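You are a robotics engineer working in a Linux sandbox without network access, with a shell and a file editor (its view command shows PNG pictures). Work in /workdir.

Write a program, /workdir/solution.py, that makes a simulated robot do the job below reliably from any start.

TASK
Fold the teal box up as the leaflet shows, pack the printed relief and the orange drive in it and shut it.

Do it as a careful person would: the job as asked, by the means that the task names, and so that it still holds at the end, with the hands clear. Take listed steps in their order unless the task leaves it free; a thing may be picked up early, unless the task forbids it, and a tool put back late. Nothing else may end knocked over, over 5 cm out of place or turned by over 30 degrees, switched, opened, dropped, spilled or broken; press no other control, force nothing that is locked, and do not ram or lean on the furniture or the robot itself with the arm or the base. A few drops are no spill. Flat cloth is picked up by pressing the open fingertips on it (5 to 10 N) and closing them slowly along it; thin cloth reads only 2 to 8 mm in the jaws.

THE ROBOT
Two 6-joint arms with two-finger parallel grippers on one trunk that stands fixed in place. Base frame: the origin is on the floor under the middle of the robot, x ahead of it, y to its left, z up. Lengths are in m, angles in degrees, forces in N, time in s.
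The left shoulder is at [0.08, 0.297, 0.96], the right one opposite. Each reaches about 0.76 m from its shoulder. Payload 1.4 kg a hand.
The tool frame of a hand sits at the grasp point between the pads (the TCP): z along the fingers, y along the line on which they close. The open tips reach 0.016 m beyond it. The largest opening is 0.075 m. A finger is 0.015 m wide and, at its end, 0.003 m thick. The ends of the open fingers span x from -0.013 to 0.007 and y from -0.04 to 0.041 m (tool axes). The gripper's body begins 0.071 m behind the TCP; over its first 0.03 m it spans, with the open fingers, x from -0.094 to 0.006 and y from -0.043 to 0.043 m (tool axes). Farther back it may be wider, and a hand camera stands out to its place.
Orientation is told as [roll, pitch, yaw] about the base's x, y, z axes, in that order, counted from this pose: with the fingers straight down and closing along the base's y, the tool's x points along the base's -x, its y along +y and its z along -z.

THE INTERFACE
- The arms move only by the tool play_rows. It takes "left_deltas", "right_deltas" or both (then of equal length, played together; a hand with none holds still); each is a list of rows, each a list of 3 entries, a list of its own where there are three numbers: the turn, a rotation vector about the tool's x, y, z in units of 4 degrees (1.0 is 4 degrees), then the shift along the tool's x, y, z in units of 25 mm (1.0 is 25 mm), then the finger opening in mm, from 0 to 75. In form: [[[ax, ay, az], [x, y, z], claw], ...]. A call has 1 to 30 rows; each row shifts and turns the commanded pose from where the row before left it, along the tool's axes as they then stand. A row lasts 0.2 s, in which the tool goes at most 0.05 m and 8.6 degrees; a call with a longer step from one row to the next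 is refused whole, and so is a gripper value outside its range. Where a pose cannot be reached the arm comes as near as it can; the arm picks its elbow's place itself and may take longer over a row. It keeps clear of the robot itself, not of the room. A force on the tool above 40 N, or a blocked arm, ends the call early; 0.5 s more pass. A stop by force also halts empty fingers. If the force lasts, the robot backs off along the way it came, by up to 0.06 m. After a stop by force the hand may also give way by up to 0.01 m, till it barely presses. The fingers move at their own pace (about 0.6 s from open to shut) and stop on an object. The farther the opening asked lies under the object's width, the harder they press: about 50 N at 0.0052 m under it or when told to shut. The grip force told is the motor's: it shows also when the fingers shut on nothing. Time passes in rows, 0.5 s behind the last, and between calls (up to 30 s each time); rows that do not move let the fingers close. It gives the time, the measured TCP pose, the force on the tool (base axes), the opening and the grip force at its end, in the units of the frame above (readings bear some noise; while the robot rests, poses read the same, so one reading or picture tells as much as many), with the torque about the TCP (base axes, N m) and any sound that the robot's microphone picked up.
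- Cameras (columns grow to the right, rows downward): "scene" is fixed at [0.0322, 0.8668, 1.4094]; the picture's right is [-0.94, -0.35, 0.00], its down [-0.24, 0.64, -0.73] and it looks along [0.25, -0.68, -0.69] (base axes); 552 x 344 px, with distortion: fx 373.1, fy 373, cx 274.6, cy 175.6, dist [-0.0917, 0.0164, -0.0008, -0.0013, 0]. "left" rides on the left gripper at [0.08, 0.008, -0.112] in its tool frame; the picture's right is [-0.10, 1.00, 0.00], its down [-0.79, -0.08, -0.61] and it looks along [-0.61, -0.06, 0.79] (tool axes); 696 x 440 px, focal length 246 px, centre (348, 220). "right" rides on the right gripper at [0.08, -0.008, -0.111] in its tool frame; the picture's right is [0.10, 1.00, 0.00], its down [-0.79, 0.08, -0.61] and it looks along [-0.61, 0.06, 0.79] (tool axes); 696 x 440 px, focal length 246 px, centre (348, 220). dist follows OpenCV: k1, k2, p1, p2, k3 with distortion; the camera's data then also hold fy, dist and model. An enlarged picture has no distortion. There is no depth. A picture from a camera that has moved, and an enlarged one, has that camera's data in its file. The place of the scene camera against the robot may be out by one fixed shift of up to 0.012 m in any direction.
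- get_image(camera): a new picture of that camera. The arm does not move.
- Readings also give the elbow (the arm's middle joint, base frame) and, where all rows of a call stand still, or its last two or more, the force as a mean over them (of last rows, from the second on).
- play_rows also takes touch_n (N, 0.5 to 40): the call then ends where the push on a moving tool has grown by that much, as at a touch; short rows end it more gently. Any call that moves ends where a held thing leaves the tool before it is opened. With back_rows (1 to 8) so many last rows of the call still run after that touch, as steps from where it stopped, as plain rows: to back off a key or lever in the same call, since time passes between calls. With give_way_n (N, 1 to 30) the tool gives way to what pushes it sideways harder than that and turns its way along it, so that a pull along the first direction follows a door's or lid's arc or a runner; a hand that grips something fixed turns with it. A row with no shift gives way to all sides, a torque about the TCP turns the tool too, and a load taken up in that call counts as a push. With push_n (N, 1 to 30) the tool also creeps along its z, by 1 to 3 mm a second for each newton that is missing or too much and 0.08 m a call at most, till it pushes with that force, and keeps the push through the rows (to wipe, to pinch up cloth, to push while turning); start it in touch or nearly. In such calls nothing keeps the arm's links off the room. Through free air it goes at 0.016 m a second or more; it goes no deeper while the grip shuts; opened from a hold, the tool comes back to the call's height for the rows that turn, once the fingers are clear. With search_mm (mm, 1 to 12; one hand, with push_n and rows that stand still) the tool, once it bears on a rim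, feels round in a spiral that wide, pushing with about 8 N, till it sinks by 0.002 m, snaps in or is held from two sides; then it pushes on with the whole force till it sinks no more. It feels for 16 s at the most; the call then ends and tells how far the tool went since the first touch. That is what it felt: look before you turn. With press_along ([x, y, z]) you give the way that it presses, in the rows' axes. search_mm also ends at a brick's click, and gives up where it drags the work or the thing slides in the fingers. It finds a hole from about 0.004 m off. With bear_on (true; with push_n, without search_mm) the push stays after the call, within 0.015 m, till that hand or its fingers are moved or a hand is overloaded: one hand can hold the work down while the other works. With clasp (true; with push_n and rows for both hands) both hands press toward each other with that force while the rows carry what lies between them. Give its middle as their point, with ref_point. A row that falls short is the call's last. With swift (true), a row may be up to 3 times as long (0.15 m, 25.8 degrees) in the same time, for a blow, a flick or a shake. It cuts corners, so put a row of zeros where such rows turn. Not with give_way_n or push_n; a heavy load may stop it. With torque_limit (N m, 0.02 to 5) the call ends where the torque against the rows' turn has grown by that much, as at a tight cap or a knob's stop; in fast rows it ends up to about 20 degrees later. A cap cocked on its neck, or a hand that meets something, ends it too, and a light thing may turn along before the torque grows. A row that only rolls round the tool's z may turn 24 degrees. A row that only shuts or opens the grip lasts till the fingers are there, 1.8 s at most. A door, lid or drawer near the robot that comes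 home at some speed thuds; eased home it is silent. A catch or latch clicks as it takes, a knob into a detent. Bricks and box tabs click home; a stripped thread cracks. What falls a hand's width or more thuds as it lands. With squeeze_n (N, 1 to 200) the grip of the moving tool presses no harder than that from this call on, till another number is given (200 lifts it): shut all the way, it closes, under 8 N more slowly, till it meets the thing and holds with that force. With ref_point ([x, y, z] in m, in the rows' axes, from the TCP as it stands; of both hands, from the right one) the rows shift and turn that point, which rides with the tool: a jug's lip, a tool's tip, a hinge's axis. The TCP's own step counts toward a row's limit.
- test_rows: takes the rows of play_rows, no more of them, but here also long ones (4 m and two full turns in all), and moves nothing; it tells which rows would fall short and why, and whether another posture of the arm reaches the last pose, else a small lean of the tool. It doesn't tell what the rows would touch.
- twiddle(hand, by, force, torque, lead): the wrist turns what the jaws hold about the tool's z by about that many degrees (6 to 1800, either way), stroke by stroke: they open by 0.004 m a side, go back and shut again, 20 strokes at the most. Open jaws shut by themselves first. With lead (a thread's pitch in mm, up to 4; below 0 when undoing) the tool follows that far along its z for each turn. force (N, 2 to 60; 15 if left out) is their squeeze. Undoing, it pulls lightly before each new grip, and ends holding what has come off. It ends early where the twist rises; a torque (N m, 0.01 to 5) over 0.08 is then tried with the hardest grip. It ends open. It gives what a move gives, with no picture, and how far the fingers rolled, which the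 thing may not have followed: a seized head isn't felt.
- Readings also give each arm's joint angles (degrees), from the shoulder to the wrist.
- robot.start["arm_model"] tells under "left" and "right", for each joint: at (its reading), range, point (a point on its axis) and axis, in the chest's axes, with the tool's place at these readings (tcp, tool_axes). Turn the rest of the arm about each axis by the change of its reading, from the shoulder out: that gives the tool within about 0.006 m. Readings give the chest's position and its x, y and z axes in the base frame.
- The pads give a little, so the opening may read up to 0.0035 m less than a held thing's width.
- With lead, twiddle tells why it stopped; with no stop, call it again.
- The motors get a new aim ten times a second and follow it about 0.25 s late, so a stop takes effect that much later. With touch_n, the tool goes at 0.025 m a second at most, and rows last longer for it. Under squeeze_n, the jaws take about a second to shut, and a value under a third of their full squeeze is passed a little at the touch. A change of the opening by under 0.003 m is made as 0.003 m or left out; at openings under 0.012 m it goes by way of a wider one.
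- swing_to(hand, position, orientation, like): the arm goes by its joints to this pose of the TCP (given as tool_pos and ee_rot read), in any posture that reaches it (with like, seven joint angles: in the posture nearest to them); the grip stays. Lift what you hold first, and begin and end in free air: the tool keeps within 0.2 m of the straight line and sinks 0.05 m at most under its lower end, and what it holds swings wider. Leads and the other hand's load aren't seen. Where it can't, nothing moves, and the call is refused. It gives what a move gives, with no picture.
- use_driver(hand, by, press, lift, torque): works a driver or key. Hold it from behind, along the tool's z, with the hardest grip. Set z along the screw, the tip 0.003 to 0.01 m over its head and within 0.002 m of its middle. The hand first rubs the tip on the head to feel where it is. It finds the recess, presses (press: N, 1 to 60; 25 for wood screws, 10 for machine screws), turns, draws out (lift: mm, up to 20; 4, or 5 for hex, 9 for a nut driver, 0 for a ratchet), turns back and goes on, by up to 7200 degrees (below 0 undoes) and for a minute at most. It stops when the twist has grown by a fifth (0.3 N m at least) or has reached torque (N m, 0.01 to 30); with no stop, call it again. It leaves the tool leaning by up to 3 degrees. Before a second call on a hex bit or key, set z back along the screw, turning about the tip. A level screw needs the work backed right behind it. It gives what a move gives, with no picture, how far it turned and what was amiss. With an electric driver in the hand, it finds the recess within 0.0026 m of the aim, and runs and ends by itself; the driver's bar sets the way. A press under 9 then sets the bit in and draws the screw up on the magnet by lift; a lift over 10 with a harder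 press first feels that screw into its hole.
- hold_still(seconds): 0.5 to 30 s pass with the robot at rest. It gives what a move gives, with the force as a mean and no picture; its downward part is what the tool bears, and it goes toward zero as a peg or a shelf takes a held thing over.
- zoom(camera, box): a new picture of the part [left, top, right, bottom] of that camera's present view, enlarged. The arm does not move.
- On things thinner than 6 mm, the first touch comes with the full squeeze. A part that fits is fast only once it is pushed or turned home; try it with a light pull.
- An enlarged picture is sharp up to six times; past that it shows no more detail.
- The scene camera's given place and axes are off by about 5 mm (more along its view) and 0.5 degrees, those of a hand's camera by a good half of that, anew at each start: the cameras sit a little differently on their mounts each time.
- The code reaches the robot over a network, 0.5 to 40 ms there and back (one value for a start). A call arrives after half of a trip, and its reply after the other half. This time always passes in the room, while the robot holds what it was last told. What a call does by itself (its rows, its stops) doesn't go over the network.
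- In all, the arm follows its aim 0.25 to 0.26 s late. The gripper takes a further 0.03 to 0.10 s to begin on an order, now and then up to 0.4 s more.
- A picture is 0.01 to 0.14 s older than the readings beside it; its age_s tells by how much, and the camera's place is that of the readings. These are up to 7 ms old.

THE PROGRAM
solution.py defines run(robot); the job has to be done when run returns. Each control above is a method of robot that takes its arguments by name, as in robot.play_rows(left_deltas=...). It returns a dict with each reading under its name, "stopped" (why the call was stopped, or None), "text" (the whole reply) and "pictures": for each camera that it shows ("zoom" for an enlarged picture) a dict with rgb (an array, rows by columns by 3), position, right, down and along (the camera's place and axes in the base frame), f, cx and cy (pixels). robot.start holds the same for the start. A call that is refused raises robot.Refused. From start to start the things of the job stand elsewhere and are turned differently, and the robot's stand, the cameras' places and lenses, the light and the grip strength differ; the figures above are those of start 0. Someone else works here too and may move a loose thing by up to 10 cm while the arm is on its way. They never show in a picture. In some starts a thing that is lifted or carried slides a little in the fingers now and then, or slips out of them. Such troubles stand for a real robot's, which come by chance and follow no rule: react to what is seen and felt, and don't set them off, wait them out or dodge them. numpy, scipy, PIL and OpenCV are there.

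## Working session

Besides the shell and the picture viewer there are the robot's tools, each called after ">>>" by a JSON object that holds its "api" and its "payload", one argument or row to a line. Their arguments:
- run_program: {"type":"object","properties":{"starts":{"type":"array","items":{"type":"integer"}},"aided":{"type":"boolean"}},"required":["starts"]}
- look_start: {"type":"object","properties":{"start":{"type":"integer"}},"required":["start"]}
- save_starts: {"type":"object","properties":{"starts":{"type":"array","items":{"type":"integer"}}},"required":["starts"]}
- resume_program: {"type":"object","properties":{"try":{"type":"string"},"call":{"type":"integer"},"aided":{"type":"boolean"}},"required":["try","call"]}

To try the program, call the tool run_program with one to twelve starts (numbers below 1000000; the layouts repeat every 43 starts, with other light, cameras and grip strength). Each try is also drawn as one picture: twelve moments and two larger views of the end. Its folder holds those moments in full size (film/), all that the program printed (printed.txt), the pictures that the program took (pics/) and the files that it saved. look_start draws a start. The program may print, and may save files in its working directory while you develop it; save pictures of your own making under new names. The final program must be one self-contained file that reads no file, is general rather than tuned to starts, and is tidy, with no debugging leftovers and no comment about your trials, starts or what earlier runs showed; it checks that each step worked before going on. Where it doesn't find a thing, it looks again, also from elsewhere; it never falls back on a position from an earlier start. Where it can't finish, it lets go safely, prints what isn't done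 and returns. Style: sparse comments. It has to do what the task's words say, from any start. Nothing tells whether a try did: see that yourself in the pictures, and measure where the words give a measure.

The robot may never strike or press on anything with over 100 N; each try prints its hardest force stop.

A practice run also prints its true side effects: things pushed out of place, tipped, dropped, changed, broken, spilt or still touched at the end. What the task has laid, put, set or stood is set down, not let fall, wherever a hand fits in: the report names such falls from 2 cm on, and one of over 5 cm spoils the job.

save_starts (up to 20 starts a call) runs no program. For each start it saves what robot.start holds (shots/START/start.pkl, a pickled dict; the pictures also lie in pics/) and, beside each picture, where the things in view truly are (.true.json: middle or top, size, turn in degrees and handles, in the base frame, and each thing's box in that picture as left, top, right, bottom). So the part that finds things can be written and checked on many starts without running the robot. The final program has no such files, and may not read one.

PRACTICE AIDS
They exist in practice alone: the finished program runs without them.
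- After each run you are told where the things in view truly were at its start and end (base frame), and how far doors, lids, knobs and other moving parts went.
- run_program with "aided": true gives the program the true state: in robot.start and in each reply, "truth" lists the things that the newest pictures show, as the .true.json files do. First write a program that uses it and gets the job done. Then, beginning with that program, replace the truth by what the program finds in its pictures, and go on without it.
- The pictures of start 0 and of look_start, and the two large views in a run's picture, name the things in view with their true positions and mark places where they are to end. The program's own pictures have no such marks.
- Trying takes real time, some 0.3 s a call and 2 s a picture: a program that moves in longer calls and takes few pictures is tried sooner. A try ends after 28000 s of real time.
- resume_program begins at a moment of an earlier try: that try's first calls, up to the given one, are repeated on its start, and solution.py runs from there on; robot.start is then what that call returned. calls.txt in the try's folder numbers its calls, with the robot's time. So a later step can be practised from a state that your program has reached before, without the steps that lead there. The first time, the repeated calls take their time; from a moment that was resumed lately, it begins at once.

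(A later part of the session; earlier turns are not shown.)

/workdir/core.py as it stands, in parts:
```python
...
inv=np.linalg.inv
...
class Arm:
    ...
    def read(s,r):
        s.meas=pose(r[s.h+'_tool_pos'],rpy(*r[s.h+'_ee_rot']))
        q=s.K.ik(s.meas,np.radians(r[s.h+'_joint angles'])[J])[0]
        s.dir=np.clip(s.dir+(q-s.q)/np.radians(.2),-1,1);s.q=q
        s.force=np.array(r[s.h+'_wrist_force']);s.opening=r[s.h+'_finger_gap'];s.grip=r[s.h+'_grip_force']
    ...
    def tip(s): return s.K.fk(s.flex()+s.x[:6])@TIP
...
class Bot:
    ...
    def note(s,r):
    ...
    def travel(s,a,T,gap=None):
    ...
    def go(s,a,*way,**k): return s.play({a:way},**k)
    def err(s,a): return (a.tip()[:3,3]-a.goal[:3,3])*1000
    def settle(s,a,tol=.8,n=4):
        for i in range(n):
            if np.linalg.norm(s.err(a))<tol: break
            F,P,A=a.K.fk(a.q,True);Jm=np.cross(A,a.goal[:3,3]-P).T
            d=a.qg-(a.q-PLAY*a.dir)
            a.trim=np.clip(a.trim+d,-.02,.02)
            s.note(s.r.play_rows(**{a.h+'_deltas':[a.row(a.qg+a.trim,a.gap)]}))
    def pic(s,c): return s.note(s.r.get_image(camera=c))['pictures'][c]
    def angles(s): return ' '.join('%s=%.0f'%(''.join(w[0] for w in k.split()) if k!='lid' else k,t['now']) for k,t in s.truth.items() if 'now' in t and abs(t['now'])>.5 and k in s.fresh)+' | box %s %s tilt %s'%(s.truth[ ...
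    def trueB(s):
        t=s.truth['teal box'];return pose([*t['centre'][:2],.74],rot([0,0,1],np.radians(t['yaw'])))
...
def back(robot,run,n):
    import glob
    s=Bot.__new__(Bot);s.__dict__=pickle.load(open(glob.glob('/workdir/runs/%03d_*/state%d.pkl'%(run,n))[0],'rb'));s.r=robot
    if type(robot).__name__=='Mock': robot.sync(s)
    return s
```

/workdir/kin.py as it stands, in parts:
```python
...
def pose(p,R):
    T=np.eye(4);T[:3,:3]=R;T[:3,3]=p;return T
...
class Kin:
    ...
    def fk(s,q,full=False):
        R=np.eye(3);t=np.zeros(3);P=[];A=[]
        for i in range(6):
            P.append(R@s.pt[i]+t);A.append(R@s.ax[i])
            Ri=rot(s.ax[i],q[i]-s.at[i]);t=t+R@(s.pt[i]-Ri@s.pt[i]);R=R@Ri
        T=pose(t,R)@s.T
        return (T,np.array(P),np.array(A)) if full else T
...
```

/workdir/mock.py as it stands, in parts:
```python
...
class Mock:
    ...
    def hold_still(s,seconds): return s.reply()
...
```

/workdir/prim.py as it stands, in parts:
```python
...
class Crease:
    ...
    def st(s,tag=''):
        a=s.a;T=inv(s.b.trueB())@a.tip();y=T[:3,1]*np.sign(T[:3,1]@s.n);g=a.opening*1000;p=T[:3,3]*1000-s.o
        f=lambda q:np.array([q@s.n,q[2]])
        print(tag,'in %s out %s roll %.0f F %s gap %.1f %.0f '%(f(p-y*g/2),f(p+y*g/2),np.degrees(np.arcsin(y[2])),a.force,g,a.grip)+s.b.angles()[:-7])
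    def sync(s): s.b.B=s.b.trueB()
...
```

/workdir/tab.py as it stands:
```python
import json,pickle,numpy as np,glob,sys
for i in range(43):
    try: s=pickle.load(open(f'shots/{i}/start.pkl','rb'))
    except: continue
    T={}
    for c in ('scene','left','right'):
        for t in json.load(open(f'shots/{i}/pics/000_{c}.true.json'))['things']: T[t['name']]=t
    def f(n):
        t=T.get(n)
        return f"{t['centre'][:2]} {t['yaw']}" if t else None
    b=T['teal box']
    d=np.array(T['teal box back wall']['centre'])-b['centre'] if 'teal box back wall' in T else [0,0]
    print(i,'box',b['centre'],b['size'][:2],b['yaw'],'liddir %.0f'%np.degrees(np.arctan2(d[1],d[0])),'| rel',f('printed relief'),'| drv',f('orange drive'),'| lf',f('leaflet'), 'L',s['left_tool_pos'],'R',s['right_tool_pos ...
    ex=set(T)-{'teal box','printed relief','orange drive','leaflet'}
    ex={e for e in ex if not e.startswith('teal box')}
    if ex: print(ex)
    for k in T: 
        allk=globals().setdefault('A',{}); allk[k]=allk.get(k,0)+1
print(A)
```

```bash
cd /workdir; cat flatfit.py mock.py chk.sh solution.py mont.py; python3 tab.py | head -50; ls runs
```

```text
import numpy as np, cv2
from kin import *
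from scipy.ndimage import map_coordinates
HALF=[(0,-176.6),(27.5,-176.6),(29,-179.5),(60,-179.5),(61.5,-176.6),(75.4,-176.6),(78.4,-129.5),(82.2,-129.5),(84,-129.5),(84,-138.4),(112,-138.4),(121.6,-121),(121.6,-83.2),(123.3,-83.2),(123.3,83.2),(121.6,83.2),(121.6,113),(112,132.4),(84,132.4),(84,129.7),(77.1,129.7),(77.1,135),(86,138),(97,148),(105,160),(110.6,172),(110.6,270),(77.1,283),(77.1,291),(71,292),(60,324.5),(0,324.5)]
OUT=np.array(HALF+[(-u,v) for u,v in HALF[-2:0:-1]])/1000
def samples(step=0.004):
    P=[];D=[]
    for a,b in zip(OUT,np.roll(OUT,-1,0)):
        L=np.linalg.norm(b-a)
        if L<0.0095: continue
        for t in np.arange(0.003,L-0.002,step):
            P.append([*(a+(b-a)*t/L),0.003]);D.append([*((b-a)/L),0])
    return np.array(P),np.array(D)
SP,SD=samples()
def camT(p): return pose(p['position'],Rot.from_matrix(np.array([p['right'],p['down'],p['along']]).T).as_matrix())
def proj(p,T,P):
    X=(P-T[:3,3])@T[:3,:3]
    z=np.maximum(X[:,2],1e-3);x=X[:,0]/z;y=X[:,1]/z
    if 'dist' in p:
        k1,k2,p1,p2,k3=p['dist'];r=np.minimum(x*x+y*y,2);g=1+r*(k1+r*(k2+r*k3))
        x,y=x*g+2*p1*x*y+p2*(r+2*x*x),y*g+p1*(r+2*y*y)+2*p2*x*y
    return np.c_[x*p['f']+p['cx']-.5,y*p.get('fy',p['f'])+p['cy']-.5]
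def feat(rgb):
    a=rgb.astype('f4');r,g,b=a[...,0],a[...,1],a[...,2]
    teal=(g-r)/(g+r+20)
    return teal,(r-b)/(r+b+20),0.5*(g+b)-0.72*r
def match(p,F,T,P,D,rng):
    a=proj(p,T,P);t=proj(p,T,P+D*1e-3)-a;t/=np.linalg.norm(t,axis=1)[:,None]
    n=np.c_[t[:,1],-t[:,0]]
    o=proj(p,T,P+np.cross(D,[0,0,1])*1e-3)-a
    n*=np.sign((o*n).sum(1))[:,None]
    s=np.arange(-rng-3,rng+3.01,0.5)
    X=a[:,None]+s[None,:,None]*n[:,None]
    g=lambda im:map_coordinates(im,[X[...,1],X[...,0]],order=1,cval=np.nan)
    te,wd,f=g(F[0]),g(F[1]),g(F[2])
    k=6
    ok=(te[:,:-2*k]>0.12)&(wd[:,2*k:]>0.1)
    gr=np.nan_to_num(f[:,k-1:-k-1]-f[:,k+1:-k+1 or None])*ok
    i=gr.argmax(1);good=(gr.max(1)>1)&(i>0)&(i<gr.shape[1]-1)
    off=np.zeros(len(P))
    for j in np.where(good)[0]:
        seg=f[j,i[j]:i[j]+2*k+1];hi=seg[:2].mean();lo=seg[-2:].mean()
        if not hi-lo>8: good[j]=False;continue
        off[j]=s[i[j]]-.25+0.5*np.clip((seg-lo)/(hi-lo),-.2,1.2).sum()
    return a+off[:,None]*n,n,good
def dT(x): return pose(x[:3],Rot.from_rotvec(x[3:]).as_matrix())
def fit(p,T,P=SP,D=SD,ranges=(30,20,12,8,4,3,2,2)):
    F=feat(p['rgb'])
    for rng in ranges:
        m,n,g=match(p,F,T,P,D,rng)
        if g.sum()<20: return None
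        for it in range(3):
            res=lambda x:((proj(p,T@dT(x),P[g])-m[g])*n[g]).sum(1)
            r=res(np.zeros(6));Jm=np.array([(res(e*1e-5)-r)/1e-5 for e in np.eye(6)]).T
            w=1/(1+(r/(0.25*rng))**2)
            H=Jm.T@(Jm*w[:,None])
            pr=np.diag([1e4]*3+[1e3]*3)*(rng/4)**2
            T=T@dT(-np.linalg.solve(H+pr,Jm.T@(w*r)))
    return dict(T=T,n=g.sum(),rms=np.sqrt((w*r*r).sum()/w.sum()),H=H,P=P[g],m=m[g],nn=n[g],r=r,idx=np.where(g)[0])
def draw(p,T,col=(0,0,255),im=None):
    if im is None: im=p['rgb'][:,:,::-1].copy()
    cv2.polylines(im,[(proj(p,T,np.c_[OUT,0*OUT[:,0]+.003])*16).astype('i4')],True,col,1,cv2.LINE_AA,4);return im
import pickle,json,sys,numpy as np
from kin import *
class Mock:
    class Refused(Exception): pass
    def __init__(s,st):
        s.start=pickle.load(open(f'/workdir/shots/{st}/start.pkl','rb'));T={}
        for c in ('scene','left','right'):
            for t in json.load(open(f'/workdir/shots/{st}/pics/000_{c}.true.json'))['things']: T[t['name']]=t
        s.start['truth']=list(T.values());s.K={h:Kin(s.start,h) for h in('left','right')};s.q={h:s.K[h].at for h in s.K}
        s.T={h:pose(s.start[h+'_tool_pos'],rpy(*s.start[h+'_ee_rot'])) for h in s.K};s.g={h:75 for h in s.K};s.t=0;s.hist=[]
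    def sync(s,b):
        for a in b.arms: s.T[a.h]=a.cmd.copy();s.q[a.h]=a.q.copy();s.g[a.h]=a.gap
    def reply(s):
        r=dict(stopped=None,text='',clock=s.t,truth=s.start['truth'],pictures={})
        for h in s.K:
            T=s.K[h].fk(s.q[h]);q=np.insert(np.degrees(s.q[h]),2,0)
            r.update({h+'_tool_pos':T[:3,3],h+'_ee_rot':Rot.from_matrix(T[:3,:3]@R0).as_euler('xyz',degrees=True),h+'_joint angles':q,h+'_wrist_force':[0,0,0],h+'_torque':[0,0,0],h+'_finger_gap':s.g[h]/1000,h+'_grip_force':0})
        return r
    def play_rows(s,**k):
        for h in s.K:
            for a,d,g in k.get(h+'_deltas',[]):
                if np.linalg.norm(a)*4>8.6 or np.linalg.norm(d)>2: raise s.Refused('step')
                s.T[h]=s.T[h]@pose(np.array(d)*.025,Rot.from_rotvec(np.array(a)*4,degrees=True).as_matrix());s.g[h]=g
                s.q[h]=s.K[h].ik(s.T[h],s.q[h])[0];s.t+=.2
        s.t+=.5;return s.reply()
    def hold_still(s,seconds): return s.reply()
    def get_image(s,camera): return dict(pictures={camera:dict(s.start['pictures'][camera],rgb=s.start['pictures'][camera]['rgb']*0)},truth=s.start['truth'])
    def zoom(s,camera,box): return dict(pictures={'zoom':s.start['pictures'][camera]},truth=s.start['truth'])
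if __name__=='__main__':
    import core,runpy
    TB=core.Bot.trueB;m=Mock(int(sys.argv[1]));core.Bot.dump=lambda s,n:None;core.Bot.rms=0
    core.Bot.trueB=lambda s:s.B if hasattr(s,"B") else TB(s)
    ld=core.load
    def load(r,n,f=0):
        b=ld(r,n);r.sync(b);return b
    core.load=load
    runpy.run_path('solution.py')['run'](m);print('time',m.t)
python3 mock.py ${1:-13} 2>&1| grep -E "REACH|Error|Refused|^time" | awk 'NR<4||/^time|Error|Refused/'
import sys; sys.path.insert(0,'/workdir')
from prim import *
def wide(s,rolls,S=15,N=22):
    b,a,P,L=s.b,s.a,s.P,s.L;d=70-L
    b.travel(a,P(-d,60,-2,75));s.sync();b.go(a,P(-d,10,-2,75));b.settle(a)
    b.go(a,P(-d,3,-2,75),P(-d,3,-2,75,f=4),v=.002,squeeze_n=S);s.st('down')
    b.go(a,*[P(-d,3,-2,69,69,f=4)]*3);s.st('near')
    b.go(a,P(-d,3,-2.3,69,69,f=N));a.gap=0
    b.go(a,*[P(-d,3,-2.3,69,0,f=N)]*3);s.st('sq');d=a.opening*1000-L+.5
    for ph in rolls:
        t=np.radians(ph);g=d*np.cos(t)+np.sqrt(max(L*L-(d*np.sin(t)+3)**2,25))
        b.go(a,P(-d,3,ph,g,0,f=N),w=4);s.st(ph)
        if a.grip<3: break
    a.gap=75;b.go(a,*[P(-d,3,ph,g,75,f=4)]*3,P(-d,10,8,75));s.st("rest")
def run(robot):
    b=load(robot,'drag13',1);b.n=62;a=b.L;b.go(a,a.goal@pose([0,0,-.06],np.eye(3)))
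    b.pic('scene');b.B=b.trueB()
    wide(Crease(b,a,[77.1,220],[1,0],33.5,sx=-1),(3,6,10,20,30,35,40))
    b.go(a,a.goal@pose([0,0,-.06],np.eye(3)))
    wide(Crease(b,a,[81.5,40],[1,0],41.8,sx=1),(3,6,10,20,30,40,45))
import sys,cv2,numpy as np,glob
def mont(files,out,cols=2,w=None):
    ims=[cv2.imread(f) if isinstance(f,str) else f for f in files]
    W=w or max(i.shape[1] for i in ims)
    ims=[cv2.resize(i,(W,int(i.shape[0]*W/i.shape[1])),interpolation=cv2.INTER_AREA if W<i.shape[1] else cv2.INTER_CUBIC) for i in ims]
    H=max(i.shape[0] for i in ims)
    o=[]
    for f,i in zip(files,ims):
        i=np.pad(i,((0,H-i.shape[0]),(0,0),(0,0)))
        if isinstance(f,str): cv2.putText(i,f.split('/')[-1][:-4],(4,16),0,0.5,(0,255,255),1)
        o.append(i)
    while len(o)%cols:o.append(o[0]*0)
    cv2.imwrite(out,np.vstack([np.hstack(o[j:j+cols]) for j in range(0,len(o),cols)]))
if __name__=='__main__':
    mont(sys.argv[3:],'/workdir/v/m.png',int(sys.argv[1]),int(sys.argv[2]) or None)
0 box [0.308, 0.232, 0.741] [0.163, 0.173] 5.0 liddir 95 | rel [0.247, -0.048] -134.0 | drv [0.475, -0.126] -61.0 | lf [0.589, 0.333] -81.0 L [0.3508, 0.2481, 0.9512] R [0.3686, -0.4616, 0.9515]
1 box [0.481, 0.116, 0.741] [0.163, 0.173] 25.0 liddir 115 | rel [0.371, -0.123] -95.0 | drv [0.58, -0.307] 36.0 | lf None L [0.2997, 0.149, 0.9963] R [0.3207, -0.5372, 0.9525]
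2 box [0.364, 0.227, 0.741] [0.163, 0.173] -5.0 liddir 84 | rel [0.555, -0.152] 83.0 | drv [0.368, -0.116] -39.0 | lf None L [0.2824, 0.1771, 0.9911] R [0.3667, -0.4653, 0.9514]
3 box [0.422, -0.04, 0.741] [0.163, 0.173] -17.0 liddir 0 | rel [0.638, -0.118] -108.0 | drv [0.589, -0.315] -23.0 | lf None L [0.3687, 0.4618, 0.9521] R [0.2728, -0.5775, 0.9527]
4 box [0.47, 0.23, 0.741] [0.163, 0.173] 17.0 liddir 107 | rel [0.402, -0.025] -34.0 | drv [0.564, -0.242] 40.0 | lf None L [0.2984, 0.1486, 1.0116] R [0.276, -0.4403, 1.0008]
5 box [0.492, 0.023, 0.741] [0.163, 0.173] -3.0 liddir 87 | rel [0.367, -0.213] 2.0 | drv [0.572, -0.335] 17.0 | lf None L [0.3257, 0.0754, 0.9509] R [0.2622, -0.5862, 0.9516]
6 box [0.485, 0.207, 0.741] [0.163, 0.173] 22.0 liddir 112 | rel [0.522, -0.043] 5.0 | drv [0.59, -0.161] 99.0 | lf None L [0.3183, 0.2359, 1.0018] R [0.3612, -0.4797, 0.9513]
7 box [0.464, 0.326, 0.741] [0.163, 0.173] 161.0 liddir 0 | rel [0.418, -0.137] -170.0 | drv [0.6, -0.067] 35.0 | lf None L [0.2456, 0.5974, 0.9541] R [0.3858, -0.4342, 0.9481]
8 box [0.437, 0.235, 0.741] [0.163, 0.173] 157.0 liddir -112 | rel [0.442, -0.136] -97.0 | drv [0.559, -0.097] 84.0 | lf None L [0.3604, 0.2349, 0.9517] R [0.3541, -0.4912, 0.9513]
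9 box [0.396, 0.174, 0.741] [0.163, 0.173] 18.0 liddir 108 | rel [0.477, -0.208] -137.0 | drv [0.292, -0.022] -43.0 | lf None L [0.2882, 0.1691, 1.0055] R [0.2832, -0.4311, 1.0044]
10 box [0.447, -0.016, 0.741] [0.163, 0.173] -27.0 liddir 63 | rel [0.389, -0.267] 79.0 | drv [0.628, -0.201] -34.0 | lf None L [0.2924, 0.4172, 0.9513] R [0.3001, -0.2565, 0.9524]
11 box [0.446, 0.188, 0.741] [0.163, 0.173] 3.0 liddir 92 | rel [0.534, -0.144] -110.0 | drv [0.668, -0.03] 137.0 | lf None L [0.3138, 0.2396, 1.0042] R [0.3605, -0.4829, 0.951]
12 box [0.417, 0.125, 0.741] [0.163, 0.173] -10.0 liddir 80 | rel [0.492, -0.099] 74.0 | drv [0.608, -0.139] -93.0 | lf None L [0.3083, 0.1215, 1.0019] R [0.2977, -0.1517, 1.0018]
13 box [0.419, 0.055, 0.741] [0.163, 0.173] -10.0 liddir 80 | rel [0.403, -0.168] 171.0 | drv [0.538, -0.239] 114.0 | lf None L [0.3264, 0.0766, 0.9503] R [0.3159, -0.237, 1.0172]
14 box [0.354, 0.146, 0.741] [0.163, 0.173] 3.0 liddir 93 | rel [0.278, -0.127] 162.0 | drv [0.431, -0.222] -103.0 | lf None L [0.2866, 0.1678, 1.0016] R [0.3398, -0.509, 0.9514]
15 box [0.347, 0.17, 0.741] [0.163, 0.173] -35.0 liddir 55 | rel [0.441, -0.057] 164.0 | drv [0.557, -0.054] 96.0 | lf None L [0.3215, 0.2283, 1.0096] R [0.2834, -0.4355, 1.0016]
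16 box [0.327, 0.151, 0.741] [0.163, 0.173] -6.0 liddir 84 | rel [0.245, -0.175] 93.0 | drv [0.416, -0.299] -59.0 | lf [0.585, 0.092] -93.0 L [0.3217, 0.0925, 0.9511] R [0.3366, -0.2056, 0.9506]
17 box [0.386, 0.273, 0.741] [0.163, 0.173] -161.0 liddir -71 | rel [0.354, -0.123] -72.0 | drv [0.677, -0.1] -61.0 | lf None L [0.3404, 0.2453, 0.9513] R [0.2968, -0.4046, 0.95]
18 box [0.468, 0.146, 0.741] [0.163, 0.173] 19.0 liddir 108 | rel [0.338, -0.216] 2.0 | drv [0.648, -0.136] -53.0 | lf None L [0.2568, 0.4719, 0.9752] R [0.3352, -0.5148, 0.9528]
19 box [0.321, 0.257, 0.741] [0.163, 0.173] 21.0 liddir 111 | rel [0.315, -0.06] 85.0 | drv [0.493, -0.045] -18.0 | lf None L [0.2984, 0.2607, 0.9515] R [0.3903, -0.4163, 0.9453]
20 box [0.424, 0.122, 0.741] [0.163, 0.173] 11.0 liddir 101 | rel [0.537, -0.167] -105.0 | drv [0.697, -0.128] -67.0 | lf None L [0.3185, 0.1029, 0.9508] R [0.2593, -0.4695, 0.9922]
21 box [0.471, 0.231, 0.741] [0.163, 0.173] -19.0 liddir 71 | rel [0.433, -0.122] 103.0 | drv [0.342, 0.006] 94.0 | lf None L [0.3255, 0.2257, 0.9518] R [0.3256, -0.0754, 0.9515]
22 box [0.404, 0.191, 0.741] [0.163, 0.173] 1.0 liddir 91 | rel [0.465, -0.17] 74.0 | drv [0.562, -0.044] 153.0 | lf None L [0.3285, 0.2125, 0.95] R [0.358, -0.4781, 0.9496]
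23 box [0.327, 0.09, 0.741] [0.163, 0.173] -14.0 liddir 76 | rel [0.517, -0.281] 133.0 | drv [0.383, -0.344] -137.0 | lf None L [0.3213, 0.094, 0.9534] R [0.2295, -0.4998, 0.9996]
24 box [0.565, 0.22, 0.741] [0.163, 0.173] 43.0 liddir 133 | rel [0.424, -0.19] 96.0 | drv [0.553, -0.088] 99.0 | lf None L [0.3796, 0.2176, 0.9513] R [0.2842, -0.4336, 0.9505]
25 box [0.472, 0.271, 0.741] [0.163, 0.173] -1.0 liddir 89 | rel [0.372, -0.043] 31.0 | drv [0.472, -0.186] 22.0 | lf None L [0.2311, 0.4951, 1.0226] R [0.2864, -0.4266, 0.9499]
26 box [0.438, 0.189, 0.741] [0.163, 0.173] -11.0 liddir 79 | rel [0.408, -0.118] 48.0 | drv [0.6, -0.124] -16.0 | lf None L [0.3101, 0.125, 0.9516] R [0.2724, -0.447, 1.0075]
27 box [0.441, 0.176, 0.741] [0.163, 0.173] -27.0 liddir 63 | rel [0.406, -0.178] -94.0 | drv [0.532, -0.125] -140.0 | lf None L [0.2444, 0.4837, 0.9836] R [0.3496, -0.4976, 0.9504]
28 box [0.321, 0.196, 0.741] [0.163, 0.173] -1.0 liddir 89 | rel [0.505, -0.111] -97.0 | drv [0.392, -0.052] -122.0 | lf None L [0.322, 0.2663, 0.9513] R [0.273, -0.0222, 0.9506]
29 box [0.439, 0.098, 0.741] [0.163, 0.173] 10.0 liddir 101 | rel [0.344, -0.226] -15.0 | drv [0.579, -0.236] -55.0 | lf None L [0.3629, 0.1623, 0.9519] R [0.2506, -0.4782, 0.9854]
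30 box [0.46, 0.065, 0.741] [0.163, 0.173] -7.0 liddir 83 | rel [0.402, -0.216] 104.0 | drv [0.54, -0.227] 104.0 | lf None L [0.2614, 0.0845, 1.0011] R [0.2443, -0.483, 0.9784]
31 box [0.399, 0.151, 0.741] [0.163, 0.173] -5.0 liddir 85 | rel [0.294, -0.24] -32.0 | drv [0.418, -0.16] 93.0 | lf None L [0.3138, 0.1111, 0.9518] R [0.2665, -0.4556, 0.9964]
{'teal box': 32, 'printed relief': 32, 'teal box inside': 32, 'orange drive': 32, 'teal box right side': 28, 'teal box back wall': 30, 'teal box right back ear': 28, 'teal box front wall': 28, 'teal box right front ear': 21, 'teal box left side': 30, 'teal box wall top': 28, 'teal box inner wall': 24, 'teal box left back ear': 31, 'leaflet': 2, 'teal box left front ear': 29, 'teal box lid': 31, 'teal box left lid wing': 27, 'teal box lid flap': 10, 'teal box right lid wing': 11}
003_start0
004_start15
005_start25
006_start25
007_start7
008_start10
009_start13
009_start30
009_start5
010_start13
011_start13
012_start13
013_start13
014_start13
015_start13
016_start13
017_start13
018_start13
019_start13
020_start13
021_start13
022_start13
023_start13
024_start13
025_start13
026_start13
027_start13
028_start13
029_start13
030_start13
031_start13
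032_start13
033_start13
```

View /workdir/start0/pics/000_scene.png

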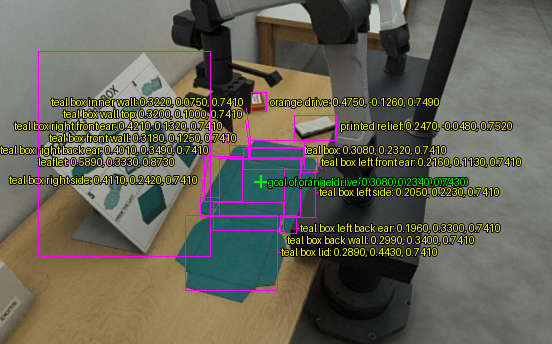

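```bash
cd /workdir
cat >> prim.py <<'E'
    def over(s,th0,end,phmax=28,S=16,N=20):
        b,a,P,L=s.b,s.a,s.P,s.L;t=np.radians(th0);d=min(68-L*np.cos(t),42);h=L*np.sin(t)-3;s.d=d
        b.travel(a,P(-d,70,0,75));s.sync();b.go(a,P(-d,10,0,75));b.settle(a)
        b.go(a,P(-d,3,0,75),P(-d,3,0,75,f=6),v=.002,squeeze_n=S)
        way=[P(-d,3,0,70,70,f=N)];ph=0;last=70
        for th in np.arange(th0,end+1,5.):
            t=np.radians(th);E=np.array([d+L*np.cos(t),L*np.sin(t)-3]);n=np.linalg.norm(E)
            ph=np.clip(np.degrees(np.arctan2(E[1],E[0])-np.arcsin(min(1,h/n)))+2,ph,min(phmax,ph+4));p=np.radians(ph)
            g=E@[np.cos(p),np.sin(p)]+1.5 if th<90+ph else (d*np.sin(t)+1.5)/np.sin(t-p)
            way.append(P(-d,3,ph,g,max(g-4,0),f=N))
            if th%30<5 or th>end-5: b.go(a,*way);way=[];s.st(th)
        s.ph,s.g=ph,g
    def off(s):
        b,a,P,d=s.b,s.a,s.P,s.d
        b.go(a,P(-d,3,s.ph,d+3,f=10),P(-d,3,14,d+15,f=8),P(-d,8,5,70),P(-d,8,5,70));s.st('rest')
E
cat > solution.py <<'E'
import sys; sys.path.insert(0,'/workdir')
from prim import *
def run(robot):
    b=back(robot,33,N0);a=b.L;b.go(a,a.goal@pose([0,0,-.06],np.eye(3)))
    b.pic('scene');b.B=b.trueB()
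    c=Crease(b,a,[81.5,40],[1,0],41.8,sx=1);c.over(22,140);c.off();b.go(a,a.goal@pose([0,0,-.06],np.eye(3)))
    c=Crease(b,a,[77.1,220],[1,0],33.5,sx=-1);c.over(30,170);c.off()
    c.over(70,170)
    for i in range(4): b.note(robot.hold_still(seconds=30))
    c.off()
E
tail -3 runs/033_start13/calls.txt | cut -c1-200; ls runs/033_start13 | sort -V | tail -3
```

```text
99 166.5 s play_rows
100 168.2 s play_rows
101 170.5 s play_rows
state99.pkl
state100.pkl
state101.pkl
```

```bash
cd /workdir; sed -i 's/N0/101/' solution.py; sh chk.sh
```

```text
time 54.70000000000015
```

>>> {"api": "resume_program", "payload": {
  "try": "runs/033_start13",
  "call": 101,
  "aided": true
}}

```text
start 13: the program ran to its end; ended at 356 s after 47 calls; force stops 0; side effects: scan box right dust is still touched; picture: runs/034_start13/film.png
truly, at the start (base frame, m): teal box middle [0.419, 0.055, 0.741], turned -10.0 degrees; printed relief middle [0.403, -0.168, 0.752], turned 171.0 degrees; teal box inside top [0.419, 0.056, 0.743], turned -10.0 degrees; orange drive middle [0.538, -0.239, 0.749], turned 114.0 degrees; teal box left side middle [0.317, 0.073, 0.741], turned to 0.0 degrees (shut 90.0, open 0.0); teal box left back ear middle [0.337, 0.179, 0.741], turned to 0.0 degrees (shut 90.0, open 0.0); teal box left front ear middle [0.298, -0.035, 0.741], turned to -0.0 degrees (shut 90.0, open 0.0); teal box back wall middle [0.438, 0.161, 0.741], turned to -0.0 degrees (shut 90.0, open 0.0); teal box front wall middle [0.399, -0.052, 0.741], turned to -0.0 degrees (shut 90.0, open 0.0); teal box wall top middle [0.395, -0.076, 0.741], turned to 0.0 degrees (shut 90.0, open 0.0); teal box inner wall middle [0.39, -0.1, 0.741], turned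 to 0.0 degrees (shut 90.0, open 0.0); teal box right side middle [0.52, 0.036, 0.741], turned to 0.0 degrees (shut 90.0, open 0.0); teal box left lid wing middle [0.365, 0.282, 0.741], turned to 0.0 degrees (shut 90.0, open 0.0); teal box right back ear middle [0.539, 0.142, 0.741], turned to 0.0 degrees (shut 90.0, open 0.0); teal box lid middle [0.457, 0.262, 0.741], turned to 0.0 degrees (shut 90.0, open 0.0); teal box right front ear middle [0.5, -0.072, 0.741], turned to -0.0 degrees (shut 90.0, open 0.0)
truly, at the end (base frame, m): teal box middle [0.341, 0.109, 0.742], turned -7.0 degrees; printed relief middle [0.403, -0.168, 0.752], turned 171.0 degrees; teal box inside top [0.341, 0.11, 0.743], turned -7.0 degrees; orange drive middle [0.538, -0.239, 0.749], turned 114.0 degrees; teal box right lid wing middle [0.461, 0.309, 0.745], turned to 11.5 degrees (shut 90.0, open 0.0); teal box lid middle [0.368, 0.318, 0.741], turned to 0.0 degrees (shut 90.0, open 0.0); teal box lid flap middle [0.381, 0.416, 0.742], turned to 0.8 degrees (shut 90.0, open 0.0); teal box right back ear middle [0.457, 0.202, 0.746], turned to 0.7 degrees (shut 90.0, open 0.0); teal box back wall middle [0.355, 0.216, 0.742], turned to -0.0 degrees (shut 90.0, open 0.0); teal box left lid wing middle [0.276, 0.333, 0.742], turned to 0.3 degrees (shut 90.0, open 0.0); teal box left back ear middle [0.253, 0.229, 0.742], turned to 0.2 degrees (shut 90.0, open 0.0); teal box right side middle [0.443, 0.096, 0.746], turned to 11.7 degrees (shut 90.0, open 0.0); teal box left side middle [0.239, 0.122, 0.742], turned to 0.2 degrees (shut 90.0, open 0.0); teal box right front ear middle [0.429, -0.014, 0.746], turned to 0.1 degrees (shut 90.0, open 0.0); teal box front wall middle [0.327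, 0.001, 0.742], turned to 0.2 degrees (shut 90.0, open 0.0); teal box wall top middle [0.324, -0.023, 0.742], turned to 0.0 degrees (shut 90.0, open 0.0)
truly, parts that move: teal box left side turns from 90 (shut) to 0 (open) degrees: 0 at the start, 0 to 0.3 on the way, 0.2 at the end; teal box left back ear turns from 90 (shut) to 0 (open) degrees: 0 at the start, 0 to 0.3 on the way, 0.2 at the end; teal box left front ear turns from 90 (shut) to 0 (open) degrees: -0 at the start, -0 to 0.2 on the way, 0.2 at the end; teal box back wall turns from 90 (shut) to 0 (open) degrees: -0 at the start, -1.1 to 0.4 on the way, -0 at the end; teal box front wall turns from 90 (shut) to 0 (open) degrees: -0 at the start, -0 to 0.4 on the way, 0.2 at the end; teal box wall top turns from 90 (shut) to 0 (open) degrees: 0 at the start, 0 to 0 on the way, 0 at the end; teal box inner wall turns from 90 (shut) to 0 (open) degrees: 0 at the start, 0 to 0 on the way, 0 at the end; teal box right side turns from 90 (shut) to 0 (open) degrees: 0 at the start, 0 to 45.3 on the way, 11.7 at the end
32.0 in [-34.    2.3] out [30.1  8.8] roll 6 F [ 1.9 -1.  24. ] gap 64.4 0 rs=11 rbe=1 rlw=30 | box [0.344, 0.108, 0.741] -8.0
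62.0 in [-34.2   2.9] out [18.1 24.8] roll 23 F [ 0.9 -0.1 22.7] gap 56.8 0 rs=11 rbe=1 rlw=30 | box [0.344, 0.107, 0.741] -8.0
92.0 in [-34.2   2.7] out [ 2.4 21.1] roll 27 F [ 0.   0.1 24.5] gap 41.0 0 rs=11 rbe=1 rlw=30 | box [0.345, 0.107, 0.741] -8.0
122.0 in [-33.6   2.7] out [-12.7  13. ] roll 26 F [ 0.5  0.9 22.2] gap 23.4 0 rs=11 rbe=1 rlw=30 | box [0.345, 0.107, 0.741] -8.0
137.0 in [-34.3   3. ] out [-16.9  11.6] roll 26 F [ 2.   0.  21.2] gap 19.4 0 rs=11 rbe=1 rlw=30 | box [0.346, 0.107, 0.741] -8.0
rest in [-35.6   3.2] out [34.2  7. ] roll 3 F [-0.4  1.2  0.9] gap 69.9 0 rs=8 rbe=1 rlw=30 | box [0.344, 0.107, 0.741] -8.0
30.0 in [-36.9   2. ] out [29.2  2.8] roll 1 F [ 1.5 -0.5 23.9] gap 66.1 0 rs=12 rbe=1 lf=1 rlw=2 | box [0.343, 0.107, 0.742] -8.0
60.0 in [-38.6   1.7] out [19.  14.9] roll 13 F [ 1.9 -0.7 21.8] gap 59.1 0 rs=12 rbe=1 lf=1 rlw=14 | box [0.343, 0.107, 0.742] -8.0
90.0 in [-39.3   1.8] out [ 1.5 18.5] roll 22 F [ 1.2 -1.  21.3] gap 44.1 0 rs=12 rbe=1 lf=1 rlw=14 | box [0.344, 0.107, 0.742] -8.0
120.0 in [-38.4   1.9] out [-9.7 16.4] roll 27 F [ 2.   0.3 19.5] gap 32.1 0 rs=12 rbe=1 lf=1 rlw=14 | box [0.344, 0.107, 0.742] -8.0
150.0 in [-37.7   2.3] out [-19.7  11.3] roll 27 F [ 3.2 -2.1 20. ] gap 20.1 0 rs=12 rbe=1 lf=1 rlw=14 | box [0.344, 0.108, 0.742] -8.0
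170.0 in [-38.1   2.2] out [-29.3   6.7] roll 27 F [ 4.4 -1.8 16.4] gap 9.9 0 rs=12 rbe=1 lf=1 rlw=14 | box [0.345, 0.108, 0.742] -8.0
rest in [-41.    1.9] out [28.6  5.9] roll 3 F [-0.7 -0.5  0.6] gap 69.7 0 rs=12 rbe=1 lf=1 rlw=10 | box [0.342, 0.108, 0.742] -8.0
90.0 in [-44.5   1.3] out [0.  4.2] roll 4 F [ 2.3 -0.3 22.2] gap 44.6 0 rs=12 rbe=1 lf=1 rlw=13 | box [0.343, 0.108, 0.742] -8.0
120.0 in [-42.3   2. ] out [-4.2  4.2] roll 3 F [ 1.2 -0.1 23.5] gap 38.2 0 rs=12 rbe=1 lf=1 rlw=13 | box [0.343, 0.108, 0.742] -8.0
150.0 in [-43.8   1.2] out [-9.   3.1] roll 3 F [ 2.1 -1.3 24.3] gap 34.8 0 rs=12 rbe=1 lf=1 rlw=13 | box [0.343, 0.108, 0.742] -8.0
170.0 in [-43.8   1.5] out [-12.4   3.3] roll 3 F [ 2.5 -0.9 22.4] gap 31.5 0 rs=12 rbe=1 lf=1 rlw=13 | box [0.343, 0.108, 0.742] -8.0
rest in [-42.4   2.7] out [27.   6.1] roll 3 F [-0.4 -0.3  0.3] gap 69.5 0 rs=12 rbe=1 lf=1 rlw=12 | box [0.341, 0.109, 0.742] -7.0
```

```bash
cd /workdir; cat > hist.py <<'E'
import sys,glob
from prim import *
class Mock:
    def sync(s,b): pass
run,i0,i1=map(int,sys.argv[1:4]);h=sys.argv[4] if len(sys.argv)>4 else 'L'
for n in range(i0,i1+1):
    try: b=back(Mock(),run,n)
    except IndexError: continue
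    for k in h:
        a=getattr(b,k);T=inv(b.trueB())@a.tip();G=inv(b.trueB())@a.goal;g=a.opening*1000
        print(n,k,(T[:3,3]*1000-T[:3,1]*g/2),(T[:3,3]*1000+T[:3,1]*g/2),'err',(T[:3,3]-G[:3,3])*1000,'F',a.force,'%.1f %.0f'%(g,a.grip),b.angles() if k==h[-1] else '')
E
python3 hist.py 33 100 101; python3 hist.py 34 102 126
```

```text
100 L [81.3 39.8 12.4] [94.3 40.3 23.8] err [0. 0. 0.] F [0.7 0.  2.4] 17.3 0 rs=22 rlw=30 | box [0.355, 0.109, 0.741] -8.0 tilt 0
101 L [64.  43.1  1.8] [138.4  43.    8.6] err [ -9.5  -1.5 -10. ] F [-2.   0.2  1.6] 74.7 0 rs=22 rlw=30 | box [0.344, 0.109, 0.741] -9.0 tilt 0
102 L [54.1 44.8 58.5] [128.7  45.1  63.3] err [-10.9   0.5 -13.7] F [-0.3  0.7 -1. ] 74.7 0 rs=22 rlw=30 | box [0.344, 0.109, 0.741] -9.0 tilt 0
103 L [54.1 44.8 58.5] [128.7  45.1  63.3] err [-10.9   0.5 -13.7] F [-0.3  0.7 -1. ] 74.7 0 rs=22 rlw=30 | box [0.344, 0.109, 0.741] -9.0 tilt 0
104 L [40.2 41.2 60.2] [114.6  40.2  54.6] err [-12.3   0.7 -12.6] F [-1.4  0.2 -0.5] 74.7 0 rs=22 rlw=30 | box [0.344, 0.109, 0.741] -9.0 tilt 0
105 L [39.1 42.2  7.6] [113.7  41.2   2.8] err [-14.3   1.5  -4.8] F [0.5 0.  2.9] 74.7 0 rs=8 rlw=30 | box [0.343, 0.109, 0.751] -9.0 tilt 7
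106 L [39.4 42.9  6.9] [114.   41.3   2.4] err [-13.6   2.7  -5.3] F [-0.5 -0.5  2.1] 74.7 0 rs=7 rlw=30 | box [0.344, 0.108, 0.75] -8.0 tilt 6
107 L [39.4 42.   6.3] [113.9  40.9   2.3] err [-13.7   2.1  -5.7] F [-0.6  0.4  2.2] 74.7 0 rs=8 rlw=30 | box [0.344, 0.108, 0.75] -8.0 tilt 6
108 L [40.1 42.   7. ] [114.7  40.9   3. ] err [-12.9   2.   -5. ] F [ 0.4 -0.1  0.5] 74.7 0 rs=8 rlw=30 | box [0.344, 0.108, 0.75] -8.0 tilt 6
109 L [39.8 42.1  6.8] [114.4  41.    2.8] err [-13.2   2.1  -5.2] F [-0.8 -0.3  0.7] 74.7 0 rs=8 rlw=30 | box [0.344, 0.108, 0.75] -8.0 tilt 6
110 L [40.3 41.8  5.8] [114.7  40.3   1.6] err [-12.8   1.6   0.7] F [-2.3 -0.1 13.9] 74.5 0 rs=4 rlw=30 | box [0.344, 0.108, 0.748] -8.0 tilt 5
111 L [47.5 39.7  2.3] [111.6  38.    8.8] err [-7.  -0.6 -2. ] F [ 1.9 -1.  24. ] 64.4 0 rs=11 rbe=1 rlw=30 | box [0.344, 0.108, 0.741] -8.0 tilt 0
112 L [47.3 40.4  2.9] [99.6 38.8 24.8] err [-6.5 -1.  -1.6] F [ 0.9 -0.1 22.7] 56.8 0 rs=11 rbe=1 rlw=30 | box [0.344, 0.107, 0.741] -8.0 tilt 0
113 L [47.3 39.7  2.7] [83.9 38.7 21.1] err [-5.6 -1.4 -1.5] F [ 0.   0.1 24.5] 41.0 0 rs=11 rbe=1 rlw=30 | box [0.345, 0.107, 0.741] -8.0 tilt 0
114 L [47.9 39.2  2.7] [68.8 38.6 13. ] err [-5.  -1.8 -1.3] F [ 0.5  0.9 22.2] 23.4 0 rs=11 rbe=1 rlw=30 | box [0.345, 0.107, 0.741] -8.0 tilt 0
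115 L [47.2 39.   3. ] [64.6 38.4 11.6] err [-4.8 -1.9 -1. ] F [ 2.   0.  21.2] 19.4 0 rs=11 rbe=1 rlw=30 | box [0.346, 0.107, 0.741] -8.0 tilt 0
116 L [45.9 40.   3.2] [115.7  37.2   7. ] err [-6.7 -1.9 -6. ] F [-0.4  1.2  0.9] 69.9 0 rs=8 rbe=1 rlw=30 | box [0.344, 0.107, 0.741] -8.0 tilt 0
117 L [37.9 42.5 58.7] [107.8  39.9  59.9] err [-10.4   0.5 -11.6] F [ 1.3 -1.4 -0.2] 69.9 0 rs=11 rbe=1 rlw=30 | box [0.343, 0.107, 0.741] -8.0 tilt 0
118 L [ 60.2 111.3  56.8] [ 39.8 183.4  59. ] err [-30.2 -73.4 -12.1] F [-0.8  0.5  0.3] 74.9 0 rs=11 rbe=1 lf=1 rlw=30 | box [0.343, 0.107, 0.741] -8.0 tilt 0
119 L [109.7 221.2  54.7] [ 35.  223.6  60.2] err [ -7.8   1.6 -12.5] F [-1.   0.2 -0.9] 74.9 0 rs=11 rbe=1 lf=1 rlw=30 | box [0.343, 0.107, 0.741] -8.0 tilt 0
120 L [106.5 220.7   2.9] [ 31.7 222.    6.6] err [-5.5  1.5 -5.2] F [-0.7  0.9  3. ] 74.9 0 rs=12 rbe=1 lf=1 rlw=9 | box [0.344, 0.107, 0.75] -8.0 tilt 6
121 L [106.4 220.3   2.4] [ 31.6 220.5   5.6] err [-5.6  0.5 -6. ] F [1.6 0.2 2. ] 74.9 0 rs=12 rbe=1 lf=1 rlw=8 | box [0.344, 0.107, 0.749] -8.0 tilt 5
122 L [106.4 220.    2.4] [ 31.5 220.2   5.6] err [-5.7  0.2 -6. ] F [0.6 0.3 1.5] 74.9 0 rs=12 rbe=1 lf=1 rlw=8 | box [0.344, 0.107, 0.749] -8.0 tilt 5
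123 L [106.4 220.    2.6] [ 31.6 220.1   5.8] err [-5.6  0.2 -5.8] F [0.5 0.7 0.9] 74.9 0 rs=12 rbe=1 lf=1 rlw=8 | box [0.344, 0.107, 0.749] -8.0 tilt 5
124 L [106.3 220.1   2.9] [ 31.5 220.1   5.8] err [-5.7  0.2 -5.7] F [-0.1  0.6  2.8] 74.9 0 rs=12 rbe=1 lf=1 rlw=8 | box [0.344, 0.107, 0.748] -8.0 tilt 5
125 L [107.5 220.7   0.8] [ 32.9 221.4   4.1] err [-4.4  1.1 -0.6] F [-3.5  0.2 11.6] 74.7 0 rs=12 rbe=1 lf=1 rlw=3 | box [0.344, 0.107, 0.746] -8.0 tilt 3
126 L [106.3 221.8   2.8] [ 40.2 223.    2. ] err [ 0.2  2.4 -1.8] F [ 1.5 -0.5 23.9] 66.1 0 rs=12 rbe=1 lf=1 rlw=2 | box [0.343, 0.107, 0.742] -8.0 tilt 0
```

```bash
cd /workdir; cat runs/033_start13/printed.txt | cut -c1-170; python3 hist.py 33 76 101 | cut -c1-150
```

```text
down in [-34.2   0.8] out [40.4 -2.4] roll -2 F [-0.4 -0.4  6.4] gap 74.7 0 rs=4 rlw=3 | box [0.375, 0.109, 0.742] -13.0
near in [-31.7   1.3] out [37.1 -0.8] roll -2 F [1.2 0.2 5.5] gap 68.8 1 rs=4 rlw=4 | box [0.375, 0.109, 0.742] -13.0
sq in [-29.5   2.6] out [38.8  0.1] roll -2 F [-1.9  2.  23.4] gap 68.4 14 rs=4 rlw=3 | box [0.375, 0.109, 0.742] -13.0
3 in [-29.6   2.5] out [38.1  6.2] roll 3 F [ 2.5  0.  23.7] gap 67.8 11 rs=4 rlw=13 | box [0.375, 0.109, 0.742] -13.0
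6 in [-29.2   2.9] out [37.8 10.2] roll 6 F [ 1.8 -0.6 22. ] gap 67.4 9 rs=4 rlw=19 | box [0.375, 0.109, 0.742] -13.0
10 in [-29.1   2.6] out [36.4 13.8] roll 10 F [ 1.8 -0.2 23. ] gap 66.5 12 rs=4 rlw=26 | box [0.375, 0.109, 0.742] -13.0
20 in [-30.3   2.3] out [27.3 23.5] roll 20 F [ 0.3  0.7 21.1] gap 61.4 10 rs=4 rlw=48 | box [0.375, 0.109, 0.742] -13.0
30 in [-21.    2.2] out [22.8 27.9] roll 30 F [ 0.2  1.8 22.1] gap 50.9 4 bw=-1 rs=4 lid=1 rlw=60 | box [0.373, 0.109, 0.742] -12.0
STOP stopped in row 2 (left hand): the arm was blocked (hand on something outside); the commanded pose is now the measured one
35 in [4.1 7.5] out [28.4 26. ] roll 37 F [-0.6 -1.3  0.8] gap 30.6 0 rs=4 lf=1 rlw=30 | box [0.368, 0.107, 0.742] -10.0
rest in [-17.4   1.4] out [57.1  8. ] roll 5 F [-2.3  0.6  0.1] gap 75.0 0 rs=4 lf=1 rlw=30 | box [0.363, 0.109, 0.742] -8.0
down in [-31.6   3.6] out [43.1 -1.1] roll -4 F [-0.8 -0.2  8.4] gap 74.9 0 rs=4 rlw=30 | box [0.362, 0.109, 0.742] -8.0
near in [-26.4   2.2] out [42.3 -0.9] roll -3 F [3.4 0.2 6.4] gap 68.8 0 rs=4 rlw=30 | box [0.362, 0.109, 0.741] -8.0
sq in [-25.3   3.5] out [41.9  0.7] roll -2 F [-0.3  0.3 25. ] gap 67.3 16 rs=4 rlw=30 | box [0.363, 0.109, 0.741] -8.0
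3 in [-27.1   2.4] out [39.7  5. ] roll 2 F [ 2.2 -0.4 25.2] gap 66.9 14 rs=11 rlw=30 | box [0.363, 0.109, 0.741] -8.0
6 in [-27.    2.4] out [39.5  8.1] roll 5 F [ 2.8 -0.9 25.8] gap 66.7 13 rs=14 rlw=30 | box [0.363, 0.109, 0.741] -8.0
10 in [-26.3   3.1] out [38.9 14. ] roll 10 F [ 2.3  0.9 24.3] gap 66.1 9 rs=21 rlw=30 | box [0.363, 0.109, 0.741] -8.0
20 in [-27.   3.] out [33.1 23.9] roll 19 F [ 1.6 -0.4 26.1] gap 63.6 12 rs=37 rlw=30 | box [0.363, 0.109, 0.741] -8.0
30 in [-16.7   3.3] out [29.3 29.5] roll 30 F [ 3.5  0.5 21.6] gap 53.0 6 rs=45 rlw=30 | box [0.357, 0.109, 0.741] -8.0
STOP stopped in row 3 (left hand): the arm was blocked (hand on something outside); the commanded pose is now the measured one
40 in [-0.2 12.4] out [12.8 23.8] roll 41 F [0.7 0.  2.4] gap 17.3 0 rs=22 rlw=30 | box [0.355, 0.109, 0.741] -8.0
rest in [-17.5   1.8] out [56.9  8.6] roll 5 F [-2.   0.2  1.6] gap 74.7 0 rs=22 rlw=30 | box [0.344, 0.109, 0.741] -9.0
76 L [115.2 220.2   6.2] [ 47.5 220.3   2.5] err [ 5.5  0.3 -0.4] F [ 2.5  0.  23.7] 67.8 11 rs=4 rlw=13 | box [0.375, 0.109, 0.742] -13.0 tilt 0
77 L [114.9 221.4  10.2] [ 47.9 221.4   2.9] err [ 5.9  1.4 -0. ] F [ 1.8 -0.6 22. ] 67.4 9 rs=4 rlw=19 | box [0.375, 0.109, 0.742] -13.0 tilt 0
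78 L [113.5 221.3  13.8] [ 48.  221.4   2.6] err [ 6.   1.3 -0.6] F [ 1.8 -0.2 23. ] 66.5 12 rs=4 rlw=26 | box [0.375, 0.109, 0.742] -13.0 tilt 0
79 L [104.4 220.8  23.5] [ 46.8 220.7   2.3] err [ 4.2  0.7 -0.9] F [ 0.3  0.7 21.1] 61.4 10 rs=4 rlw=48 | box [0.375, 0.109, 0.742] -13.0 tilt 0
80 L [ 99.9 218.4  27.9] [ 56.1 219.3   2.2] err [ 5.8 -0.4 -2.2] F [ 0.2  1.8 22.1] 50.9 4 bw=-1 rs=4 lid=1 rlw=60 | box [0.373, 0.109, 0.742] -12.0 
81 L [105.5 219.9  26. ] [ 81.2 221.4   7.5] err [0. 0. 0.] F [-0.6 -1.3  0.8] 30.6 0 rs=4 lf=1 rlw=30 | box [0.368, 0.107, 0.742] -10.0 tilt 0
82 L [134.2 211.3   8. ] [ 59.7 216.9   1.4] err [-12.7   0.1 -10.5] F [-2.3  0.6  0.1] 75.0 0 rs=4 lf=1 rlw=30 | box [0.363, 0.109, 0.742] -8.0 tilt 
83 L [130.3 210.5  69.8] [ 55.8 216.6  63.2] err [-8.2 -1.2 -8.2] F [-1.2  0.4 -0.3] 75.0 0 rs=4 lf=1 rlw=30 | box [0.363, 0.109, 0.742] -8.0 tilt 0
84 L [60.  80.7 53.5] [ 85.9 151.1  51.4] err [-32.8  82.3  -6.2] F [-1.8  0.4 -0.1] 75.0 0 rs=4 lf=1 rlw=30 | box [0.363, 0.109, 0.742] -8.0 tilt 0
85 L [61.2 36.3 49.5] [135.7  30.5  43. ] err [ -7.3  -0.2 -12.5] F [ 1.4 -0.3 -0.3] 75.0 0 rs=4 rlw=30 | box [0.363, 0.109, 0.742] -8.0 tilt 0
86 L [47.3 37.7  4.9] [121.9  38.1  -1.5] err [-6.2 -2.1 -7. ] F [-1.4  0.4  3.5] 74.9 0 rs=4 rlw=30 | box [0.363, 0.109, 0.741] -8.0 tilt 0
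87 L [47.8 38.4  3.8] [122.6  38.7  -1.3] err [-6.5 -1.6 -7.4] F [ 1.9 -1.6  0.3] 75.0 0 rs=4 rlw=30 | box [0.362, 0.109, 0.742] -8.0 tilt 0
88 L [48.6 43.3  3.8] [123.4  43.8  -1.4] err [-5.8  3.4 -7.5] F [-0.1  0.5 -0.7] 75.0 0 rs=4 rlw=30 | box [0.362, 0.109, 0.742] -8.0 tilt 0
89 L [49.6 43.4  3.3] [124.5  43.8  -1.4] err [-4.7  3.5 -7.7] F [ 2.1 -0.4  1.1] 75.0 0 rs=4 rlw=30 | box [0.362, 0.109, 0.742] -8.0 tilt 0
90 L [48.8 43.1  3.2] [123.6  43.4  -1.8] err [-5.6  3.1 -8. ] F [ 0.5 -0.7  0.2] 75.0 0 rs=4 rlw=30 | box [0.362, 0.109, 0.742] -8.0 tilt 0
91 L [49.9 41.9  3.6] [124.6  42.9  -1.1] err [-4.5  2.2 -0.4] F [-0.8 -0.2  8.4] 74.9 0 rs=4 rlw=30 | box [0.362, 0.109, 0.742] -8.0 tilt 0
92 L [55.1 40.6  2.2] [123.8  41.7  -0.9] err [ 0.7  1.  -1.2] F [3.4 0.2 6.4] 68.8 0 rs=4 rlw=30 | box [0.362, 0.109, 0.741] -8.0 tilt 0
93 L [56.3 39.8  3.4] [125.2  40.8   0.6] err [2.  0.2 0.4] F [ 2.7  0.2 25.1] 69.0 0 rs=4 rlw=30 | box [0.362, 0.109, 0.741] -8.0 tilt 0
94 L [56.2 39.9  3.5] [123.4  40.9   0.7] err [2.  0.4 0.5] F [-0.3  0.3 25. ] 67.3 16 rs=4 rlw=30 | box [0.363, 0.109, 0.741] -8.0 tilt 0
95 L [54.4 39.8  2.4] [121.2  40.7   5. ] err [-1.4  0.2 -1.1] F [ 2.2 -0.4 25.2] 66.9 14 rs=11 rlw=30 | box [0.363, 0.109, 0.741] -8.0 tilt 0
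96 L [54.5 40.   2.4] [121.   40.8   8.1] err [-1.2  0.4 -1.3] F [ 2.8 -0.9 25.8] 66.7 13 rs=14 rlw=30 | box [0.363, 0.109, 0.741] -8.0 tilt 0
97 L [55.2 39.1  3.1] [120.4  39.9  14. ] err [-0.6 -0.5 -0.2] F [ 2.3  0.9 24.3] 66.1 9 rs=21 rlw=30 | box [0.363, 0.109, 0.741] -8.0 tilt 0
98 L [54.5 39.1  3. ] [114.6  40.   23.9] err [-1.2 -0.4 -0.6] F [ 1.6 -0.4 26.1] 63.6 12 rs=37 rlw=30 | box [0.363, 0.109, 0.741] -8.0 tilt 0
99 L [64.8 38.8  3.3] [110.8  39.7  29.5] err [-0.1 -1.6 -1.9] F [ 3.5  0.5 21.6] 53.0 6 rs=45 rlw=30 | box [0.357, 0.109, 0.741] -8.0 tilt 0
100 L [81.3 39.8 12.4] [94.3 40.3 23.8] err [0. 0. 0.] F [0.7 0.  2.4] 17.3 0 rs=22 rlw=30 | box [0.355, 0.109, 0.741] -8.0 tilt 0
101 L [64.  43.1  1.8] [138.4  43.    8.6] err [ -9.5  -1.5 -10. ] F [-2.   0.2  1.6] 74.7 0 rs=22 rlw=30 | box [0.344, 0.109, 0.741] -9.0 tilt 0
```

```bash
cd /workdir; python3 - <<'E'
s=open('core.py').read()
s=s.replace("""    def settle(s,a,tol=.8,n=4):
        for i in range(n):
""","""    def resync(s,a):
        q=a.q+LAG*a.dir
        if np.abs(q-a.qc).max()>np.radians(.8):
            print('resync',np.degrees(q-a.qc));a.qc=q;a.cmd=a.K.fk(q);a.qg=a.q.copy();g=a.goal;a.goal=a.tip();s.go(a,g)
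    def settle(s,a,tol=.8,n=4):
        s.resync(a)
        for i in range(n):
""")
open('core.py','w').write(s)
s=open('prim.py').read()
s=s.replace("b.travel(a,P(-d,70,0,75));s.sync();b.go(a,P(-d,10,0,75));b.settle(a)\n        b.go(a,P(-d,3,0,75),","b.travel(a,P(-d,70,0,75));b.resync(a);s.sync();b.go(a,P(-d,h+12,0,75));b.settle(a);b.go(a,P(-d,8,0,75),v=.008)\n        b.go(a,P(-d,3,0,75),")
open('prim.py','w').write(s)
E
sed -i 's/b.pic(.scene.);b.B=b.trueB()/b.resync(a);b.pic("scene");b.B=b.trueB()/' solution.py; sh chk.sh
```

```text
time 57.20000000000018
```

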